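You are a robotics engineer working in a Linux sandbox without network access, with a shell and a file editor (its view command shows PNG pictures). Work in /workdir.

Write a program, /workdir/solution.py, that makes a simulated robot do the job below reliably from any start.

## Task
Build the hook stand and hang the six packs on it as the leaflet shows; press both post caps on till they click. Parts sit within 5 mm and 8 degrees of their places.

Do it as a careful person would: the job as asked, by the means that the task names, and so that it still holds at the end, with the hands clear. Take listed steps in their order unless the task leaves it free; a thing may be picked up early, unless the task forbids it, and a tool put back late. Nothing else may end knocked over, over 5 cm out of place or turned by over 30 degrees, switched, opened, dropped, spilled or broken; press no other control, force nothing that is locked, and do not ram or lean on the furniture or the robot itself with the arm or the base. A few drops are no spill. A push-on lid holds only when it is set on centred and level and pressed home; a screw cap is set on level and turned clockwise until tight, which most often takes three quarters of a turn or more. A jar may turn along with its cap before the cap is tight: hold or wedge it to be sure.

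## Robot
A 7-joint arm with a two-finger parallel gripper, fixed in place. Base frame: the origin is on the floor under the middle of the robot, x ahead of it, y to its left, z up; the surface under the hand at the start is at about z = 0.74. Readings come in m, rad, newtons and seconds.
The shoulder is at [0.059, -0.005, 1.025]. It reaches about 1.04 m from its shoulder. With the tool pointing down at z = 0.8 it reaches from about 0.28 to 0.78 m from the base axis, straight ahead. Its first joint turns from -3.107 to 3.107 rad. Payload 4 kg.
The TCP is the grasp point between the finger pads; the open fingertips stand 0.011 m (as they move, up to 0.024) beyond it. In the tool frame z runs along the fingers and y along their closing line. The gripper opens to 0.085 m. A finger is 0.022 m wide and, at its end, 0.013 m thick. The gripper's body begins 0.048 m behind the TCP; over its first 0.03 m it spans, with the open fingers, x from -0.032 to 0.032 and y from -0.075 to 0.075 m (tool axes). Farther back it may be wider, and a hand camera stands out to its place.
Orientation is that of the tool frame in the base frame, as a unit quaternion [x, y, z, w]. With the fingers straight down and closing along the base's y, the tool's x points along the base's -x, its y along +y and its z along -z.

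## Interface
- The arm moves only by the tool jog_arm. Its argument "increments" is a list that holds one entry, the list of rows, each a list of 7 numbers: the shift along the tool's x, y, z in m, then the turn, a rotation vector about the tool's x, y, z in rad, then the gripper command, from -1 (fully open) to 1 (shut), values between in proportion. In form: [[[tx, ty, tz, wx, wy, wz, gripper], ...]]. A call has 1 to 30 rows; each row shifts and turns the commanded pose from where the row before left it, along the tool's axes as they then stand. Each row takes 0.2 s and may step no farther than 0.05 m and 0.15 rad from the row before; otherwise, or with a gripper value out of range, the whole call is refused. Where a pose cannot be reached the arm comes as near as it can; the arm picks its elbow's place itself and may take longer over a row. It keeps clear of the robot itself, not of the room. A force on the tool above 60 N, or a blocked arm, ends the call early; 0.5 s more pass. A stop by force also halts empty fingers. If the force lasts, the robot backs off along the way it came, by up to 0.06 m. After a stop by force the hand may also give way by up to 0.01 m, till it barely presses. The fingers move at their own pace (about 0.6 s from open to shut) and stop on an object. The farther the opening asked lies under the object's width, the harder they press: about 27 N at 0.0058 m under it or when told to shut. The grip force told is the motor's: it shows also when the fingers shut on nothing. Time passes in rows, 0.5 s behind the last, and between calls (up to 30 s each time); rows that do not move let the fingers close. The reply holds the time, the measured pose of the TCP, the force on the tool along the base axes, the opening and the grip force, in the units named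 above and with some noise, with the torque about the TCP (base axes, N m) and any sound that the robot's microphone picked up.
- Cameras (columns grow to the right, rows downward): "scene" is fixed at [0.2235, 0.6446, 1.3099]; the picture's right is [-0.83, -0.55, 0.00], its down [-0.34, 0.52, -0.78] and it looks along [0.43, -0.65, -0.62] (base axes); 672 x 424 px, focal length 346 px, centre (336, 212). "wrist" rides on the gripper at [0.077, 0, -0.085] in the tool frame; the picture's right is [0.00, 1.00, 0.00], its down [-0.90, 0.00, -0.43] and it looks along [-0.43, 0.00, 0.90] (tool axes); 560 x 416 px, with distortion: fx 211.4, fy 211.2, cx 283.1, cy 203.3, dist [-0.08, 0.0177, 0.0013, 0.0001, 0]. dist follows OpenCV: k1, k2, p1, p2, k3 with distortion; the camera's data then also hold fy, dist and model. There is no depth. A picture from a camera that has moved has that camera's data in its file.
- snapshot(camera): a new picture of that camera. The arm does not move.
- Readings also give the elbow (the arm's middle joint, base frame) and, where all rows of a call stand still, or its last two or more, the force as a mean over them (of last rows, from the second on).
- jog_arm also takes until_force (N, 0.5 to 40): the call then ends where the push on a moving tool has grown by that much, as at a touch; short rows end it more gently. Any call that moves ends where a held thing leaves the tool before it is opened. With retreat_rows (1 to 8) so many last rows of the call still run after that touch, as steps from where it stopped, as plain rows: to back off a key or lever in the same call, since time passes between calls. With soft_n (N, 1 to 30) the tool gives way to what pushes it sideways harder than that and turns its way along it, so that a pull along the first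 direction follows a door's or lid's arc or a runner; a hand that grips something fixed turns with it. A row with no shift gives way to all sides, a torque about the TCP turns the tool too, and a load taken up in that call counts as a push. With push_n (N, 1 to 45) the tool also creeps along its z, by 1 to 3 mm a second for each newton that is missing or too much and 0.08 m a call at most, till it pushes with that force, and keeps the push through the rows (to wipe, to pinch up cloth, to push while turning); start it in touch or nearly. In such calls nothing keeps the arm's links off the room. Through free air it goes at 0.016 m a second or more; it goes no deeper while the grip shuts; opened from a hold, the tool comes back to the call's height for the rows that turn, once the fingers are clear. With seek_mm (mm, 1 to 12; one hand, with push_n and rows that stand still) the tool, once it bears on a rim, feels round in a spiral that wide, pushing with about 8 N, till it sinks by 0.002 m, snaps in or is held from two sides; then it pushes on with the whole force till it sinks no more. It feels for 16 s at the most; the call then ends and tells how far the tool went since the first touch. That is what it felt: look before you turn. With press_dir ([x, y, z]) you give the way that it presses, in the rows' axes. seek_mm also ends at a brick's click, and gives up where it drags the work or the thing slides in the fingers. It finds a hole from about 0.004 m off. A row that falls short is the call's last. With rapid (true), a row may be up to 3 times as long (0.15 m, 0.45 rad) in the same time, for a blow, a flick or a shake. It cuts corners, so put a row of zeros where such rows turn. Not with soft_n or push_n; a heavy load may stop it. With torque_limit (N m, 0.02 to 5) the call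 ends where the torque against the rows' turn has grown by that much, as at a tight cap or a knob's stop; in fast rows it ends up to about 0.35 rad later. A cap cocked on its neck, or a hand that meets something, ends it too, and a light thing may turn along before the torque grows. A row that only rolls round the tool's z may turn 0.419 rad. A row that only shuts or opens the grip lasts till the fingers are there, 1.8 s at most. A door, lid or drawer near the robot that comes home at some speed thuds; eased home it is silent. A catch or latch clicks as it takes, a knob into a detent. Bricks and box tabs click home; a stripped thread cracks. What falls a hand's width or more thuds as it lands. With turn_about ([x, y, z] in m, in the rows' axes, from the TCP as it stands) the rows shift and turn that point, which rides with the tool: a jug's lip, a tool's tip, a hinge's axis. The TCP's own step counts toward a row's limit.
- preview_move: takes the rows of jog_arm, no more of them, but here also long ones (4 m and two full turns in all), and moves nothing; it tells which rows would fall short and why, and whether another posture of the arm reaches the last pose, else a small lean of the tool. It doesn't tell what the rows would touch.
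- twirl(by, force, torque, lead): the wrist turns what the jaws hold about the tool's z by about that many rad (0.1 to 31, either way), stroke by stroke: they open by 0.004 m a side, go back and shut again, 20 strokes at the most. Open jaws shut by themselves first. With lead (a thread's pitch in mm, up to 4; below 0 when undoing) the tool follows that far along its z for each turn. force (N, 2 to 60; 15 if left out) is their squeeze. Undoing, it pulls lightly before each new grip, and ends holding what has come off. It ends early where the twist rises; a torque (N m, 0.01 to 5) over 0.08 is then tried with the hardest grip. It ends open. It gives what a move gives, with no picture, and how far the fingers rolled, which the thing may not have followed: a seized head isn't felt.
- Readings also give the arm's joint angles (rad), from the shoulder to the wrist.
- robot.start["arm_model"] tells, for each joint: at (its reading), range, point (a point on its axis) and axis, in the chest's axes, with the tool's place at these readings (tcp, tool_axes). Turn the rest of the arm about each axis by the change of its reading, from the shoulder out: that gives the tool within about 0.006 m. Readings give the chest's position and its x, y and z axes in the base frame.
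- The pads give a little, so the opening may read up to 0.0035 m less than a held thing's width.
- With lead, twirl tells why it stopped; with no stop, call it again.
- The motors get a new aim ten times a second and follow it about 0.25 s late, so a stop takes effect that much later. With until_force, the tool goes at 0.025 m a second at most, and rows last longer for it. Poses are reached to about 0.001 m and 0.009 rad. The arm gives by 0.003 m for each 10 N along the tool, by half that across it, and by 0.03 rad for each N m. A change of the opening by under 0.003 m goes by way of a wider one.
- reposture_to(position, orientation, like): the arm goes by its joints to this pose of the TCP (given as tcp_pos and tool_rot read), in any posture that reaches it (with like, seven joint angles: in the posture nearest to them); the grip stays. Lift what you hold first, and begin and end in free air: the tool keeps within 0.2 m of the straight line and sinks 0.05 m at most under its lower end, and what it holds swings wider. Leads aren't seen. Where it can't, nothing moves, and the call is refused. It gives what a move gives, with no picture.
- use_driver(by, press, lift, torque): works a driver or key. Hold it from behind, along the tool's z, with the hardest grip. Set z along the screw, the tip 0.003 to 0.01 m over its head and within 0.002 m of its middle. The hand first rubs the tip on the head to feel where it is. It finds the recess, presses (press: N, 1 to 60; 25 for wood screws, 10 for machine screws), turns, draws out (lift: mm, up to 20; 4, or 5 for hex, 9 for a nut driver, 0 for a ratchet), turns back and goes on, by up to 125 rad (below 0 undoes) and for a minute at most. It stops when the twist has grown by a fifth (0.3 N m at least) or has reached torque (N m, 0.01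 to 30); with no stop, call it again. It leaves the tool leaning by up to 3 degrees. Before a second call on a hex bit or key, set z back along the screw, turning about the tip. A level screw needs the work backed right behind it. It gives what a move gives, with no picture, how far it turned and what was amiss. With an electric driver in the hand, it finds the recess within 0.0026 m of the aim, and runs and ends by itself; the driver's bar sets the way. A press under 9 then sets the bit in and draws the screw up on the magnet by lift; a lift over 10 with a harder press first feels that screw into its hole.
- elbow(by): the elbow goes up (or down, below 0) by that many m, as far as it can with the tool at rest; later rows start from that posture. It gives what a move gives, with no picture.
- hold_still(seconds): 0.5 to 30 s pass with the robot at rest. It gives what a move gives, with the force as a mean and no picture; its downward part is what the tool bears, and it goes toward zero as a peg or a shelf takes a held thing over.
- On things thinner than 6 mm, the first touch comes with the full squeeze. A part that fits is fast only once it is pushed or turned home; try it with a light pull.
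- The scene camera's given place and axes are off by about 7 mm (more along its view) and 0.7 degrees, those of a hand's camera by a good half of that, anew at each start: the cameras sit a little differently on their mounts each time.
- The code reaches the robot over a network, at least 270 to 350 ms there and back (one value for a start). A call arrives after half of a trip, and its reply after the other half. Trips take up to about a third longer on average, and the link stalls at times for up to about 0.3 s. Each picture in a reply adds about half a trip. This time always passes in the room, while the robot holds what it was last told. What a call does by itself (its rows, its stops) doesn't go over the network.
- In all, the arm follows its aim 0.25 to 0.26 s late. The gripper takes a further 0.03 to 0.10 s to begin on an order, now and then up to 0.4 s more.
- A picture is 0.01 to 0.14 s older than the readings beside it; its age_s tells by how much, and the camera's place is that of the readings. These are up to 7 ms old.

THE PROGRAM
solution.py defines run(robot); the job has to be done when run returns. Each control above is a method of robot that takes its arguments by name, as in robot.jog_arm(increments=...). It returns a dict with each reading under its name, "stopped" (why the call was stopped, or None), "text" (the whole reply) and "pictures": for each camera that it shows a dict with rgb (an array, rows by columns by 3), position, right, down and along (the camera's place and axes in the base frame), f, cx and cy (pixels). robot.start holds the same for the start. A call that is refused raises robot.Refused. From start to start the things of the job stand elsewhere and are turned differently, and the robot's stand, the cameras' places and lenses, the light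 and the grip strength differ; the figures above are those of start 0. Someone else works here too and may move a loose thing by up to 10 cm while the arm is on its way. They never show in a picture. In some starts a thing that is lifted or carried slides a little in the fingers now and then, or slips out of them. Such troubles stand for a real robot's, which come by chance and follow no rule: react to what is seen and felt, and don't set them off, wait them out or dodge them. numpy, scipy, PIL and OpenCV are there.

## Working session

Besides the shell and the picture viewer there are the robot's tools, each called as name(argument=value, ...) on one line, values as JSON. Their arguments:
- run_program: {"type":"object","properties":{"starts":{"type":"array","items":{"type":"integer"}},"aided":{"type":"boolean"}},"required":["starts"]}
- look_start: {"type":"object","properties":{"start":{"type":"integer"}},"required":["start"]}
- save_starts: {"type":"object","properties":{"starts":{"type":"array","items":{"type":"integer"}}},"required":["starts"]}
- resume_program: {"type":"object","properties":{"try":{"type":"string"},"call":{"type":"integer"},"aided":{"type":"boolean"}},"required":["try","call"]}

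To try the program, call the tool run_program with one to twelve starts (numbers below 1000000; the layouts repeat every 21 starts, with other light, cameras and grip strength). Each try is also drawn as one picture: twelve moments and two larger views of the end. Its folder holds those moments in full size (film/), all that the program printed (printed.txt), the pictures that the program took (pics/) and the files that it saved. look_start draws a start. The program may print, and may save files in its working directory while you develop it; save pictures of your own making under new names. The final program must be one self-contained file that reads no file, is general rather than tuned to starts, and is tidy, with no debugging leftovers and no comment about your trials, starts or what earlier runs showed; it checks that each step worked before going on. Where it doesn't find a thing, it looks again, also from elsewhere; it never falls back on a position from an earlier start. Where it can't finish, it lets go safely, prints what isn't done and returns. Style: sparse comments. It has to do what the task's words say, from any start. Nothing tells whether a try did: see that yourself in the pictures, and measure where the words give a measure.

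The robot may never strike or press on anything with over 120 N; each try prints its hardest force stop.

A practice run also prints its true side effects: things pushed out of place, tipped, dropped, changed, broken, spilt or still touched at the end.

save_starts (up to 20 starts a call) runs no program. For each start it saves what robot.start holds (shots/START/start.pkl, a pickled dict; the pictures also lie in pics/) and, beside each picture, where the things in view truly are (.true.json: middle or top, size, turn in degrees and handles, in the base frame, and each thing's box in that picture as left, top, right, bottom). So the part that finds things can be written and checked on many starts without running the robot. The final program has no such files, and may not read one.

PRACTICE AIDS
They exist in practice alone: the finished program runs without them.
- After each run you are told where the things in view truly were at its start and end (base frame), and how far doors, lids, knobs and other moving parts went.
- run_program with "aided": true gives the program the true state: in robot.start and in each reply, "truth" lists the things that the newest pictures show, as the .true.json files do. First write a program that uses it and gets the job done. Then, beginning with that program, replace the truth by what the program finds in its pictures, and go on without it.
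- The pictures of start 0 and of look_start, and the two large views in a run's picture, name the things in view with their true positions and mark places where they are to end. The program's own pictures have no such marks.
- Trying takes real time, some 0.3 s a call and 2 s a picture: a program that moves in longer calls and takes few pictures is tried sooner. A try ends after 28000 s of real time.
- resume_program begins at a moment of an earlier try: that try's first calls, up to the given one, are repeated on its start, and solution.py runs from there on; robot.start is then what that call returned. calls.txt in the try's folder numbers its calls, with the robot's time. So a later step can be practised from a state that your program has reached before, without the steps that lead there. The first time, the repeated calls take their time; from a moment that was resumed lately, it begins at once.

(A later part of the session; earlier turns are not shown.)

```bash
cd /workdir; cat src/f_arm.py
```

```text
# ---------------------------------------------------------------- the arm

class Trouble(Exception):
    """A step did not go as planned."""


class NoWay(Trouble):
    """The arm cannot get there from where it is."""


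class Missing(Trouble):
    """A search of the whole bench has not found the thing."""


MAST = [(bulk(upright(-55, 165, (740, 1700), 78)), np.eye(4))]
COLUMN = MAST + [(bulk(upright(60, 0, (740, 1080), 55), box((-130, 140), 130, (680, 745))), np.eye(4))]
GIVE = 0.3 * MM
WAYS = np.array([Z] + [turn(Z * k * 2 * np.pi / n) @ turn(Y * slant) @ Z
                       for slant, n in ((0.26, 4), (0.52, 8), (0.8, 8)) for k in range(n)])


class Arm:
    def __init__(self, robot, obstacles, clutter, hazard):
        self.robot, self.obstacles, self.clutter, self.hazard = robot, obstacles, clutter, hazard
        self.kin = Kinematics(robot.start)
        self.lens = Lens()
        self.command, self.load, self.clicked, self.bias = -1.0, None, False, np.zeros(3)
        self.note(robot.start)

    def note(self, reply, aim=None):
        """Takes in a reply. aim is the commanded pose, where that is known."""
        self.reply, self.stopped = reply, reply['stopped']
        self.T = pose(reply['tcp_pos'] + self.bias, Rotation.from_quat(reply['tool_rot']).as_matrix())
        self.q = np.array(reply['joint angles'])
        self.opening = reply['opening'] / MM
        self.force = np.array(reply['contact_force'])
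        self.aim = shifted(self.T, -self.force * GIVE) if aim is None or self.stopped else aim
        self.clicked = self.clicked or 'snap' in str(reply.get('heard'))
        if self.load and self.opening < 1:
            self.load = None
            raise Trouble('the part left the fingers')
        return reply

    def jog(self, rows, **options):
        aim = None if 'push_n' in options else functools.reduce(np.matmul, untwist(np.array(rows)), self.aim)
        try:
            self.note(self.robot.jog_arm(increments=[[[*map(float, row), self.command] for row in rows]], **options), aim)
        except self.robot.Refused as refusal:
            raise Trouble(f'a move was refused: {refusal}') from None

    def follow(self, poses, **options):
        """Runs through the poses, one a row; says whether it got to the end."""
        rows = [twist(inv(a) @ b) for a, b in zip([self.aim, *poses], poses)]
        for k in range(0, len(rows), 30):
            self.jog(rows[k:k + 30], **options)
            if self.stopped:
                return False
        return True

    def line(self, *goals, step=0.025, **options):
        poses = [self.aim]
        for goal in goals:
            far, angle = apart(poses[-1], goal)
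            poses += list(between(poses[-1], goal, int(max(far / step, angle / 0.1)) + 1))
        return self.follow(poses[1:], **options)

    def settle(self, goal, points=((0, 0, 0),), within=0.7 * MM):
        """Trims the pose till the given points of the tool are where the goal puts them."""
        for _ in range(2):
            if np.linalg.norm(apply(self.T, points) - apply(goal, points), axis=1).max() < within:
                break
            self.jog([0.7 * twist(inv(self.T) @ goal), np.zeros(6)])

    def ease(self):
        """Gives way to what pushes on the tool."""
        for _ in range(4):
            if np.linalg.norm(self.force) > 3:
                self.line(shifted(self.aim, self.force * GIVE))

    def fingers(self, opening):
        self.command = float(np.clip(1 - opening / 42.5, -1, 1))
        self.jog(np.zeros((1, 6)))

    def pause(self):
        self.note(self.robot.hold_still(seconds=0.5), self.aim)

    def look(self):
        self.pause()
        pic = Picture(self.robot.snapshot(camera='wrist')['pictures']['wrist'], self.lens, self.opening)
        error = pic.tool[:3, 3] - self.T[:3, 3]
        self.bias, self.T, self.aim = self.bias + error, shifted(self.T, error), shifted(self.aim, error)
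        return pic

    def body_gap(self, T, things, enough, opening=None):
        least = gap(hand_cloud(self.opening if opening is None else opening), T, things, enough)
        if self.load:
            least = np.minimum(least, gap(shape_cloud(self.load[0]), T @ self.load[1], things, enough))
        return least

    def room(self, q, enough=20 * MM):
        """The least gap between the room and the arm, the hand and its load, for each set of angles."""
        things = self.obstacles()
        T, joints, _ = self.kin.forward(q)
        return np.minimum(arm_gap(joints, things + MAST), self.body_gap(T, things + COLUMN, enough))

    def sweep(self, a, b):
        return a + np.linspace(0, 1, int(np.abs(b - a) @ [45, 45, 25, 35, 15, 20, 8]) + 3)[:, None] * (b - a)

    def free(self, a, b, margin):
        """Whether the straight join keeps its distance from all that is known and, but for its ends, stays high."""
        q = self.sweep(a, b)
        T = self.kin.forward(q)[0]
        ends = [(k, np.linalg.norm(T[:, :3, 3] - T[k, :3, 3], axis=1), np.linalg.norm(T[:, :2, 3] - T[k, :2, 3], axis=1))
                for k in (0, -1)]
        over = self.body_gap(T, self.clutter(), 1 * MM)
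        if (over < np.minimum.reduce([0 * over] + [over[k] - 10 * MM + 1.0 * aside for k, _, aside in ends])).any():
            return False
        least = self.room(q, margin)
        need = np.minimum.reduce([np.full(len(q), margin)] + [least[k] - 1 * MM + 0.25 * far for k, far, _ in ends])
        return bool((least >= need - 1e-9).all())

    def lifts(self, q):
        """Postures over and behind the one given, and one high in the open."""
        T = self.kin.forward(q[None])[0][0]
        inward = -unit(T[:3, 3] * [1, 1, 0]) * max(np.hypot(*T[:2, 3]) - 0.42, 0)
        poses = np.array([shifted(T, Z * up + inward * share) for up, share in
                          ((0.05, 0), (0.12, 0), (0.2, 0), (0.08, 0.3), (0.16, 0.5), (0.22, 0.9))]
                         + [T @ at(z=-50), shifted(T @ at(z=-70), Z * 0.07)])
        near, reached = self.kin.solve(poses, np.tile(q, (len(poses), 1)), 10, relax=False)
        return [*near[reached & (np.abs(near - q).max(1) < 1.3)], np.array([heading(T[:3, 3]), 0.1, 0, 1.55, 0, 1.15, q[6]])]

    def escape(self, q):
        """Postures that work their way from q up into the open, found by trial."""
        chain = [q]
        for _ in range(8):
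            T, x = self.kin.forward(chain[-1][None])[0][0], RANDOM.normal(size=(40, 6)) * np.repeat([0.03, 0.15], 3)
            near, reached = self.kin.solve(pose(T[:3, 3] + x[:, :3] + 0.02 * Z, turn(x[:, 3:]) @ T[:3, :3]),
                                           chain[-1] + RANDOM.normal(size=(40, 7)) * 0.1, 10, relax=False)
            worth = np.where(reached, 3 * self.room(near, 0.05) + x[:, 2] - 0.03 * self.kin.strain(near), -np.inf)
            chain += itertools.islice((near[k] for k in np.argsort(-worth)[:10] if self.free(chain[-1], near[k], 4 * MM)), 1)
        return chain[1:]

    def link(self, nodes, margin):
        """The shortest chain of free joins from the first of the postures to the second, or None."""
        nodes = np.array(nodes)
        nodes = nodes[(self.room(nodes) > 3 * MM) | (np.arange(len(nodes)) < 2)]
        cost, checked = np.abs(nodes[:, None] - nodes) @ [1, 1, 0.5, 1, 0.3, 0.4, 0.1], set()
        if self.load:
            s = np.array([0.1, 0.3, 0.5, 0.7, 0.9])[:, None, None, None]
            T = self.kin.forward((nodes[:, None] * s + nodes * (1 - s)).reshape(-1, 7))[0]
            cost *= 1 + self.hazard(apply(T @ self.load[1], self.load[0].centre)).reshape(-1, *cost.shape).mean(0)
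        cost += 0.7
        while True:
            far, before = csgraph.dijkstra(cost, indices=1, return_predecessors=True)
            if not np.isfinite(far[0]):
                return None
            chain = [0]
            while chain[-1] != 1:
                chain.append(before[chain[-1]])
            for a, b in zip(chain, chain[1:]):
                if (a, b) not in checked and not self.free(nodes[a], nodes[b], margin):
                    cost[a, b] = cost[b, a] = np.inf
                    break
                checked.add((a, b))
            else:
                return nodes[chain[1:]]

    def route(self, goal):
        nodes = [self.q, goal, *self.lifts(self.q), *self.lifts(goal)]
        for margin, trials in ((25, 0), (10, 0), (10, 1), (4, 1)):
            for q in (self.q, goal) * trials:
                nodes += self.escape(q)
            chain = self.link(nodes, margin * MM)
            if chain is not None:
                return chain
        raise NoWay('no free way for the arm')

    def swing(self, goal, depth=0):
        """Goes by the joints, in as many stretches as the controller needs to take it straight."""
        T = self.kin.forward(self.sweep(self.q, goal))[0]
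        p, middle = T[:, :3, 3], (self.q + goal) / 2
        chord = unit(p[-1] - p[0])
        off = np.linalg.norm(p - p[0] - np.outer(np.clip((p - p[0]) @ chord, 0, np.linalg.norm(p[-1] - p[0])), chord), axis=1)
        if depth > 2 or off.max() < 0.15 and p[:, 2].min() > p[[0, -1], 2].min() - 0.035:
            try:
                self.note(self.robot.reposture_to(position=(p[-1] - self.bias).tolist(), like=goal.tolist(),
                                                  orientation=Rotation.from_matrix(T[-1, :3, :3]).as_quat().tolist()), T[-1])
            except self.robot.Refused:
                if depth > 1:
                    raise NoWay('the arm found no way') from None
            else:
                if self.stopped:
                    raise Trouble('the arm was stopped on its way')
                return
        self.swing(middle, depth + 1)
        self.swing(goal, depth + 1)

    def travel(self, goal):
        for q in self.route(goal):
            self.swing(q)

    def approach(self, T, q):
        """Travels to the pose T, in a posture like q."""
        near, reached = self.kin.solve(T[None], q[None], 10, relax=False)
        if not reached[0]:
            raise Trouble('a pose is out of reach')
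        self.travel(near[0])

    def choose(self, poses, costs, margin=15 * MM):
        """The cheapest of the poses that is reached with room to spare, and its angles."""
        q, cost = self.kin.postures(poses, self.q)
        cost = cost + np.asarray(costs)[:, None]
        order = [k for k in np.argsort(cost, axis=None) if np.isfinite(cost.flat[k])]
        for s in range(0, len(order), 12):
            some = q.reshape(-1, 7)[order[s:s + 12]]
            good = np.nonzero(self.room(some, margin) >= margin)[0]
            if len(good):
                return order[s + good[0]] // q.shape[1], some[good[0]]
        return None, None

    def view(self, target, distance, wish=Z, slant=0.0, roll=None, besides=(), hiders=(), length=0 * X):
        """Takes a picture of target from about that far and from the way wished, unlike the pictures besides.

        Gives None where the camera cannot get there.
        """
        if not self.load and self.opening < 80 and self.body_gap(self.T[None], self.obstacles(), 10 * MM, 85)[0] > 8 * MM:
            self.fingers(85)
        inward = heading(-target)
        poses, costs = [], []
        for way in WAYS @ turn(Z * inward).T:
            cost = 2.5 * abs(np.arccos(min(way @ unit(wish), 1)) - slant) + 4 * abs(way[:2] @ length[:2])
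            cost += sum(4 * np.exp(-(np.linalg.norm(way - unit(pic.T[:3, 3] - target)) / 0.5) ** 2) for pic in besides)
            around = target + 0.012 * np.array([X, -X, Y, -Y, Z])
            cost += sum(3 * shape.blocks(apply(inv(T), target + way * distance), apply(inv(T), around)).mean() for shape, T in hiders)
            for spin, scale in itertools.product(np.arange(-3, 5) * np.pi / 4, (1, 1.25, 1.6)):
                yaw = (inward if roll is None else roll) + spin
                poses.append(pose(target + way * distance * scale, axes_from(-way, np.array([-np.sin(yaw), np.cos(yaw), 0]))))
                costs.append(cost + (0.2 if roll is None else 1.0) * abs(spin) + 3 * (scale - 1))
        poses = np.array(poses) @ rot(X, -0.1) @ inv(MOUNT)
        costs = np.array(costs) + 60 * np.maximum(-self.body_gap(poses, self.clutter(), 1 * MM), 0)
        for _ in range(4):
            k, q = self.choose(poses, costs, 22 * MM)
            if k is None:
                break
            try:
                self.travel(q)
                return self.look()
            except NoWay:
                costs[np.linalg.norm(poses[:, :3, 3] - poses[k, :3, 3], axis=1) < 0.06] += 10
        note('no view', target)  #dbg
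        return None
```

```bash
cd /workdir; cat tmp/t138.py; echo ------; cat tmp/t137.py
```

```text
exec(open('/workdir/tmp/dev.py').read())
C=pickle.load(open('/workdir/tmp/carries.pkl','rb'))
def job(c):
    class R: d=dict(start=c['start']); L=Lens(); calls=[(0,0,dict(opening=c['op']/1000))]
    j=restore(R,c['e']); j.arm.q=c['qs'][0]; j.arm.T=j.arm.kin.forward(j.arm.q[None])[0][0]; return j
def track(j,qs):
    q=np.concatenate([a+np.linspace(0,1,20)[:,None]*(b-a) for a,b in zip(qs,qs[1:])]); T=j.arm.kin.forward(q)[0]
    p=apply(inv(j.tray),apply(T@j.arm.load[1],j.arm.load[0].centre))*1000
    w=np.repeat([1.2+2.2*np.abs(b-a).max() for a,b in zip(qs,qs[1:])],20)/20
    return p,w
def risk(p):
    from scipy.stats import norm
    s=12+0.2*p[:,2]; return norm.cdf(-(p[:,0]+213)/s)+norm.cdf(-(p[:,1]+790)/s)
if __name__=='__main__':
    rows=[]
    for k,c in enumerate(C):
        j=job(c); p,w=track(j,c['qs']); rows.append((k,(risk(p)*w).sum()/w.sum(),p[0],p[-1],p[:,0].min(),p[:,2].max(),len(c['qs'])-1,c['ts'][-1]-c['ts'][0],j.held.kind.name))
    r=np.array([x[1] for x in rows]); print(len(r),'mean risk',r.mean().round(4),'share of top 10%',np.sort(r)[-len(r)//10:].sum()/r.sum())
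    for x in sorted(rows,key=lambda x:-x[1])[:16]: print(x[0],C[x[0]]['run'][4:],x[8],round(x[1],2),x[2].round(),x[3].round(),'minu',round(x[4]),'maxz',round(x[5]),'legs',x[6],round(x[7]),'s')
------
exec(open('/workdir/tmp/dev.py').read())
out=[]
for run in sorted(os.path.basename(p) for p in glob.glob('/workdir/runs/02[78]_start*')):
    try:
        R=Rec.__new__(Rec); R.d=pickle.loads(b''.join(open(f,'rb').read() for f in sorted(glob.glob(f'/workdir/runs/{run}/rec*.p[ak]*')))); R.calls,R.events=R.d['calls'],R.d['events']
    except Exception: continue
    for i,e in enumerate(R.events):
        if e['what']!='grip': continue
        nxt=[x for x in R.events[i+1:] if x['what'] in('in hand','TROUBLE','STAGED','grip')]
        if not nxt or nxt[0]['what']!='in hand' or nxt[0]['load'] is None: continue
        n=nxt[0]; ks=[k for k in range(e['call'],n['call']) if R.calls[k][0]=='reposture_to' and 'joint angles' in R.calls[k][2]]
        if not ks: continue
        prev=[c[2] for c in R.calls[:ks[0]] if 'joint angles' in c[2]][-1]
        qs=[prev['joint angles']]+[R.calls[k][2]['joint angles'] for k in ks]; ts=[prev['time_s']]+[R.calls[k][2]['time_s'] for k in ks]
        out.append(dict(run=run,e={k:v for k,v in n.items()},qs=np.array(qs),ts=np.array(ts),op=prev['opening']*1000,start={k:v for k,v in R.d['start'].items() if k not in('pictures','truth')}))
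pickle.dump(out,open('/workdir/tmp/carries.pkl','wb')); print(len(out))
```

```bash
cd /workdir; cat src/h_job.py
```

```text
# ---------------------------------------------------------------- what is where

COUNTS = {'sign': 1, 'blue': 2, 'green': 2, 'orange': 2, 'cap': 2, 'bar': 1, 'hook': 3}
WEAK, SURE, CERTAIN = 0.18, 0.3, 0.42
LOW, TALL = (bulk(box(3000, 3000, (-500, top))) for top in (112, 215))


class Part:
    """A part of the kit. A lost one is sought round the point last; its old pose is still kept clear of.

    doubts counts down the tries that are left to get it out of the stand's way. least is the mark that shows it to
    be still at its place. failed and duds are the grips by which and the places at which it could not be taken.
    """

    def __init__(self, kind, T=None, last=None):
        self.kind, self.T, self.last, self.least = kind, T, last, SURE
        self.slot, self.pics, self.failed, self.duds = None, [], [], []
        self.doubts = 0 if kind.name in ('post', 'bar', 'sign') else 6

    @property
    def lost(self):
        return self.last is not None

    @property
    def centre(self):
        return self.last if self.lost else apply(self.T, self.kind.body.centre)

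    def missed(self, reason):
        """Notes a vain try at taking the part; gives the trouble to raise."""
        self.duds.append(self.centre)
        return Trouble(reason)

    def worth(self, mark, T):
        """A sighting's mark, less what speaks against its place."""
        centre = apply(T, self.kind.body.centre)
        doubts = sum(np.linalg.norm(centre - dud) < 0.04 for dud in self.duds)
        return mark * 0.75 ** (doubts * (mark < 0.6)) if mark > WEAK else 0


class Scene:
    """What is where, and the looking that it takes to know."""

    def __init__(self, robot):
        self.arm = Arm(robot, self.obstacles, self.clutter, self.hazard)
        self.fixed, self.parts, self.held = [(bulk(box(3000, 3000, (-100, 300))), pose(Z * TABLE))], [], None
        self.stand = self.top = self.tray = self.board = self.leaflet = self.bench = None

    def things(self, *but):
        return [(part.kind.body, part.T) for part in self.parts if part.T is not None and part not in (self.held, *but)]

    def obstacles(self, *but):
        return self.fixed + ([] if self.stand is None else [(BASE, self.stand)]) + self.things(*but)

    def clutter(self):
        """Up to where things may stand that are not known."""
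        return [(TALL if any(part.lost and part.kind.name == 'post' for part in self.parts) else LOW, pose(Z * TABLE))]

    def hazard(self, points):
        """How ill a part would land from each of the points: off the bench's edge, or in the stand."""
        over_stand = (np.abs(apply(inv(self.stand), points)[:, :2]) < (0.15, 0.07)).all(1)
        return 6 * soft(-apply(inv(self.tray), points)[:, :2], (0.15, 0.725), 0.11).max(1) + 1.5 * over_stand

    def loose(self, *but):
        return [part for part in self.parts if not part.slot and part not in (self.held, *but)]

    def has(self, name):
        """How many parts of that kind are on the stand."""
        return sum(part.kind.name == name for part in self.parts if part.slot)

    def judge(self, kind, pics, *but):
        """A judge that is not misled by known things which hide the kind or look like it."""
        others = self.things(*but, *[part for part in self.parts if part.lost])
        others += {'hook': [(RACK, self.tray), (LEAFLET, self.leaflet)], 'sign': [(STRIP, self.stand)],
                   'post': [(RACK, self.tray), (LEAFLET, self.leaflet), (STRIP, self.stand)],
                   'bar': [(BASE, self.stand), (LEAFLET, self.leaflet)]}.get(kind.name, [])
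        if self.arm.load:
            others += [(self.arm.load[0], pic.tool @ self.arm.load[1]) for pic in pics]
        return Judge(kind, pics, others, [(TRAY, self.tray), (BOARD, self.board), (BASE, self.stand)])

    def views(self, *wishes):
        pics = [self.arm.view(target, distance, **options) for target, distance, options in wishes]
        return [pic for pic in pics if pic]

    def close_ups(self, point, count, distance, slant, besides=(), **options):
        pics = []
        for _ in range(count):
            pics += self.views((point, distance, dict(slant=slant, besides=[*besides, *pics], **options)))
        return pics

    def portraits(self, part, count=2, slant=0.5, besides=()):
        """Close-ups of a part, from across its length and past what stands about."""
        kind = part.kind
        return self.close_ups(apply(part.T, kind.body.centre), count, 0.13 + 0.7 * kind.body.radius, slant, besides,
                              hiders=self.obstacles(part), length=part.T[:3, :3] @ kind.length)

    def possible(self, kind, T, *but):
        """Whether a part can rest at T: not in the air, and not where one of its kind is known to be."""
        known = [part for part in self.parts if part.kind is kind and not part.lost and part not in (self.held, *but)]
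        return (gap(shape_cloud(kind.body), T[None], self.obstacles(*but))[0] < 10 * MM
                and not any(kind.overlaps(T, part.T) for part in known))

    def search(self, kind, pics, area, count=1, props=()):
        """Parts of the kind that are not known yet, as (pose, mark); none that would be inside a fixture."""
        found = self.judge(kind, pics).search(area, count + (7 if kind.name == 'hook' else 3), count, props)
        return [(T, mark) for T, mark in found if self.bench.holds(T[:3, 3]) and self.possible(kind, T)
                and LEAFLET.depth(apply(inv(self.leaflet) @ T, [kind.body.centre])).min() > -10 * MM
                and gap(shape_cloud(kind.body), T[None], self.fixed[3:])[0] > -12 * MM]

    def find_base(self, pics):
        area = Area(pose(Z * TABLE), (-0.1, 0.85), (-0.75, 0.8), 5 * MM)
        for bearing, radius in ((12, 0.45), (55, 0.45), (-35, 0.45), (30, 0.6), (-10, 0.6), (75, 0.4)):
            pics += self.views((apply(rot(Z, bearing * DEG), [radius, 0, TABLE]), 0.5, {}))
            balance(self.arm.lens, pics, area.points(2), 0.6)
            for T, mark in Judge(KINDS['base'], pics, []).search(area, 7)[:1]:
                note('base', mark)  #dbg
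                if mark > 0.25:
                    return T
        raise Trouble('the base is nowhere to be seen')

    def find_fixtures(self, pics):
        """The tray lies left of the base, the board right of it and the leaflet behind."""
        def facing_out(T, out):
            return T if T[:3, 0] @ out > 0 else T @ HALF_TURN[0]

        base, others = self.stand[:3, 3], [(BASE, self.stand)]
        radial = pose(base) @ rot(Z, heading(base))
        found = Judge(KINDS['tray'], pics, others).search(Area(radial, (-0.25, 0.35), (0.15, 0.45), 8 * MM), 2)
        if not found or found[0][1] < SURE:
            return False
        self.tray = facing_out(found[0][0], base)
        found = Judge(KINDS['board'], pics, others).search(Area(self.tray, (-0.15, 0.15), (-0.75, -0.45), 8 * MM), 2)
        if not found or found[0][1] < SURE:
            return False
        self.board = facing_out(found[0][0], self.tray[:3, 0])
        judge, near = Judge(KINDS['leaflet'], pics, []), facing(pics, apply(self.tray @ at(210, -300), PANEL.centre), 6)
        if not near:
            return False
        grid = np.array([self.tray @ at(x, y) @ rot(Z, a)
                         for x in range(140, 300, 12) for y in range(-440, -170, 12) for a in (-0.1, 0, 0.1)])
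        self.leaflet, mark = judge.trim(judge.polish(grid[judge.cover(grid, near).argmax()], near, 0.4), near)
        note('fixtures', found[0][1], mark)  #dbg
        return mark > SURE or judge.fit(self.leaflet, near)[1] > 0.4

    def set_fixtures(self):
        self.bench = Area(self.tray, (-0.27, 0.4), (-0.8, 0.3))
        self.fixed = [(GROUND, pose(Z * TABLE)), (BOARD, self.board), (LEAFLET, self.leaflet)] + [
            (shape, self.tray) for shape in (TRAY, RACK, SHELVES, NEXT_BENCH)]

    def survey(self):
        arm, pics = self.arm, []
        arm.line(lifted(arm.T, max(1100 - arm.T[2, 3] / MM, 1)))
        self.stand = self.find_base(pics)
        base = self.stand[:3, 3]
        for spread, out, far in ((30, 0.1, 0.5), (42, 0.0, 0.52), (20, 0.15, 0.46)):
            pics += self.views(*[(apply(rot(Z, k * spread * DEG), base + unit(base * [1, 1, 0]) * out * (k == 0)), far, {})
                                 for k in (1, 0, -1)])
            balance(arm.lens, pics, Area(pose(base) @ rot(Z, heading(base)), (-0.12, 0.15), (-0.35, 0.35)).points(3))
            self.stand, = calibrate(arm.lens, [(KINDS['base'].edges, self.stand)], pics)
            if self.find_fixtures(pics):
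                break
        else:
            raise Trouble('the tray, the board and the leaflet are not all to be seen')
        self.set_fixtures()
        self.fixed += [(LOW, pose(Z * TABLE)), (bulk(box(180, (-100, 40), (0, 210))), self.board)]
        places = [(-170, -600), (90, -580), (-190, -380), (-190, -150), (-190, 90), (60, 130), (190, 60), (110, -90)]
        pics += self.views(*[(apply(self.tray @ at(*place), 0 * X), 0.33, {}) for place in places])
        out = heading(self.tray[:3, 0])
        pics += self.views(*[(base + self.tray[:3, 1] * aside, far, dict(roll=out + roll, wish=Z + self.tray[:3, :2] @ lean))
                             for aside, far, roll, lean in ((0.05, 0.24, np.pi / 2, (0, 0)), (0, 0.3, np.pi, (0, 0)),
                                                            (0, 0.3, 0.0, (-0.5, 0)), (-0.04, 0.24, -np.pi / 2, (0, 0.3)))])
        balance(arm.lens, pics, Area(self.tray, (-0.2, 0.18), (-0.76, -0.12)).points(3))
        self.stand, self.tray, self.board = calibrate(
            arm.lens, [(KINDS[name].edges, T) for name, T in (('base', self.stand), ('tray', self.tray), ('board', self.board))], pics)
        self.leaflet = Judge(KINDS['leaflet'], pics, []).trim(self.leaflet, facing(pics, apply(self.leaflet, PANEL.centre), 6))[0]
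        self.set_fixtures()
        self.top, self.parts = self.stand, [Part(KINDS['post'], self.board @ T) for T in HOLDERS]
        unsure = []
        for name, count in COUNTS.items():
            found = self.search(KINDS[name], pics, self.bench, count)
            note(name, *[mark for _, mark in found])  #dbg
            for T, mark in (found + [(None, 0)] * count)[:count]:
                self.parts.append(Part(KINDS[name], T) if mark > 0.15 else Part(KINDS[name], last=base))
                unsure += self.parts[-1:] * bool(mark < CERTAIN)
        for part in unsure:
            with contextlib.suppress(Trouble):
                self.locate(part)
        note('survey', dump=self)  #dbg

    def settled(self, part, T):
        """T without a lean that the part cannot have. A post's edges tell little of its height, so it is let down."""
        kind, middle = part.kind, pose(part.kind.body.centre)
        if kind.name != 'hook' and T[2, 2] > np.cos((12 if kind.name in ('cap', 'sign') else 4) * DEG):
            T = pose((T @ middle)[:3, 3], axes_from(Z, T[:3, 0])) @ inv(middle)
        if kind.name != 'post':
            return T
        if abs(T[2, 2]) > STEEP:
            return T @ pose(-Z * self.judge(kind, []).ground(T, 1)[1].min() / T[2, 2])
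        pivot, pitches = pose(apply(T, Z * 0.08)), tilted(unit(np.cross(T[:3, 2], Z)), *sorted(range(-6, 7), key=abs))
        poses = np.array([lifted(pivot @ pitch @ inv(pivot) @ T, mm) for mm in range(-10, 1) for pitch in pitches])
        k = np.argmax(gap(shape_cloud(POST), poses, self.obstacles(part), 1 * MM) > -0.7 * MM)
        return poses[k] if k >= len(pitches) else T

    def inspect(self, part, besides=()):
        """Looks closely at where a loose part is thought to be; gives its mark, its pose and the pictures."""
        def merit(sighting):
            T, mark = sighting
            tips = kind.name == 'hook' and not upheld(shape_cloud(HOOK), HOOK_WEIGHT, T[None], self.obstacles(part))[0]
            return mark * self.possible(kind, T, part) * (0.6 if tips else 1)

        kind, low = part.kind, apply(part.T, part.kind.body.corners)[:, 2].min()
        foot = np.r_[apply(part.T, kind.body.centre)[:2], low if low > TABLE + 0.06 else TABLE]
        pics = self.portraits(part, besides=besides)
        judge = self.judge(kind, pics, part)
        found = [judge.trim(part.T, pics)]
        if kind.name != 'post' or found[0][1] < SURE or part.T[2, 2] < 0.9:
            found.append(judge.near(foot))
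            if part.lost and max(mark for _, mark in found) < 0.6:
                found += [judge.refine([part.T], pics), judge.propped(foot, self.obstacles(part))]
        T, mark = max(found, key=merit)
        if kind.name == 'hook' and mark > 0.1 and (part.lost or merit((T, mark)) < CERTAIN):
            T, mark = max(found + judge.about_rod(T, self.obstacles(part)), key=merit)
        if kind.name == 'post' and abs(T[2, 2]) < STEEP:
            T, mark = judge.lengthwise(T)
        if kind.name == 'cap' and mark > WEAK:
            if abs(T[2, 2]) < 0.7:
                end = T[:3, 2] * np.sign(-T[:2, 2] @ T[:2, 3])
                pics += self.close_ups(apply(T, CAP.centre), 1, 0.14, 0, wish=end + Z, hiders=self.obstacles(part))
            T, mark = self.judge(kind, pics, part).open_end(T)
        T = self.settled(part, T)
        note('inspect', kind.name, *[f[1] for f in found], self.possible(kind, T, part), part=(part, T))  #dbg
        return mark * self.possible(kind, T, part), T, pics

    def berths(self, part):
        """The free holders and sockets near a lost post: it may have dropped into one, where it is hard to make out."""
        places = [self.board @ T for T in HOLDERS] + [self.stand @ at(x, POST_Y, POST_Z) for x in (-POST_X, POST_X)]
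        taken = [other.centre for other in self.parts if other.kind is part.kind and not other.lost]
        return [T for T in places if part.kind.name == 'post' and np.linalg.norm((T[:3, 3] - part.last)[:2]) < 0.07
                and all(np.linalg.norm(apply(T, POST.centre) - centre) > 0.02 for centre in taken)]

    def candidates(self, part):
        """Poses that look like a lost part: round its last place, on top of the stand and all over the bench.

        Faint likenesses away from its last place come last.
        """
        yield from self.berths(part)
        below, aloft, pics, faint = np.r_[part.last[:2], TABLE], apply(self.stand, Z * 0.17), [], []
        places = [apply(self.tray @ at(x, y), 0 * X) for x in (-170, 20, 200) for y in range(150, -760, -220)]
        places = [aloft] * self.has('bar') + sorted(places, key=lambda p: np.linalg.norm(p - below))
        for place, slant in [(below, 0.3), (below, 0.75)] + [(place, 0.3) for place in places]:
            pics = pics[-4:] + self.close_ups(place, 2, 0.3, slant, pics[-2:], hiders=self.obstacles(part))
            area = Area(pose(place), (-0.22, 0.22), (-0.22, 0.22))
            for T, mark in self.search(part.kind, pics, area, 1, self.obstacles(part))[:3]:
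                note('candidate', part.kind.name, mark, T[:3, 3], part=(part, T))  #dbg
                if mark > (WEAK if place is below else SURE):
                    yield T
                elif mark > WEAK:
                    faint.append((T, mark))
        yield from (T for T, _ in sorted(faint, key=lambda f: -f[1])[:10])

    def locate(self, part):
        """Makes sure where a loose part is. A faint likeness is taken if seen twice, or when nothing better turns up."""
        found = [] if part.lost else [self.inspect(part)]
        if part.lost or part.worth(*found[0][:2]) < part.least:
            part.last, part.doubts, old = part.centre, 6 * (part.kind.name != 'post'), part.T
            for T in self.candidates(part):
                part.T = T
                found.append(self.inspect(part))
                if SURE < part.worth(*found[-1][:2]) < CERTAIN:
                    _, part.T, pics = found[-1]
                    found.append(self.inspect(part, pics))
                part.T = old
                alike = [part.worth(mark, A) for mark, A, _ in found if part.kind.off(A, found[-1][1])[0] < 6 * MM]
                if max(alike) > CERTAIN or sum(worth > SURE for worth in alike) > 1:
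                    break
        found = [f for f in found if part.worth(*f[:2])]
        if not found:
            raise Missing(f'a {part.kind.name} part is nowhere to be seen')
        mark, part.T, part.pics = max(found, key=lambda f: part.worth(*f[:2]))
        part.last, part.least = None, min(SURE, 0.7 * mark)

    def check_neighbours(self, part):
        """Looks in a part's close-ups whether the loose parts beside it still lie as they did."""
        for other in self.loose(part):
            if other.lost or np.linalg.norm(other.centre - part.centre) > 0.07 + other.kind.body.radius:
                continue
            T, mark = self.judge(other.kind, part.pics, other).trim(other.T, part.pics)
            note('neighbour', other.kind.name, mark, other.kind.off(T, other.T)[0] * 1000, part=(other, T))  #dbg
            if mark < SURE or other.kind.off(T, other.T)[0] > 3 * MM:
                self.locate(other)

    def check_stand(self, pics):
        """Says whether the stand is where it was; if not, it is found anew, with all that is on it."""
        kind = KINDS['base']
        T, share = self.judge(kind, pics).fit(self.stand, pics)
        shift = np.linalg.norm(apply(T, STRIP.corners) - apply(self.stand, STRIP.corners), axis=1).max()
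        note('stand', share, shift * 1000, twist(inv(self.stand) @ T) * 1000)  #dbg
        if share > 0.65 and shift < (3 if self.has('bar') else 1.5) * MM:
            return True
        pics = self.close_ups(self.stand[:3, 3], 2, 0.42, 0.3)
        T, share = self.judge(kind, pics).fit(self.stand, pics, 10)
        if share < 0.7:
            judge = self.judge(kind, pics, *[part for part in self.parts if part.slot])
            found = [judge.trim(self.stand, pics)] + judge.search(Area(self.stand, (-0.2, 0.2), (-0.2, 0.2), 5 * MM), 4)
            T, mark = max(found, key=lambda f: f[1])
            if mark < 0.25:
                raise Trouble('the stand is nowhere to be seen')
        self.move_stand(T)
        pics += self.close_ups(self.stand[:3, 3], 2, 0.3, 0.3)
        judge = self.judge(kind, pics)
        T, share = max((judge.fit(self.stand @ at(x), pics, 10) for x in (0, -15, 15)), key=lambda f: f[1])
        note('stand anew', share, twist(inv(self.stand) @ T) * 1000)  #dbg
        if share > 0.55:
            self.move_stand(T)
        self.follow_lean(pics)
        return False

    def move_stand(self, T):
        self.move_top(T @ inv(self.stand) @ self.top)
        self.stand = T

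    def move_top(self, T):
        motion, self.top = untwist(twist(T @ inv(self.top))), untwist(twist(T))
        for part in self.parts:
            if part.slot:
                part.T = motion @ part.T

    def follow_lean(self, pics):
        """The posts have play in their sockets, so the top of the stand leans as it is loaded."""
        if self.has('cap') < 2:
            return
        others = self.things(*[part for part in self.parts if part.kind.name in ('post', 'bar', 'cap')])
        others += [(self.arm.load[0], pic.tool @ self.arm.load[1]) for pic in pics if self.arm.load]
        pivot = at(0, POST_Y, 27)
        frames = [self.top @ pivot @ lean for lean in tilted(X, 0, 1.2, -1.2)]
        T, share = max((fit([(BAR_IN_PLACE, 'dark'), (CAPS_IN_PLACE, 'red')], F @ inv(pivot), pics,
                            (1.5, 0.1, 0.1, 0.7, 0.05, 0.5), F, others) for F in frames), key=lambda f: f[1])
        note('lean', share, apply(inv(self.stand) @ T, np.array([0, 40, 172]) * MM) * 1000)  #dbg
        if share > 0.3:
            self.move_top(T)
```

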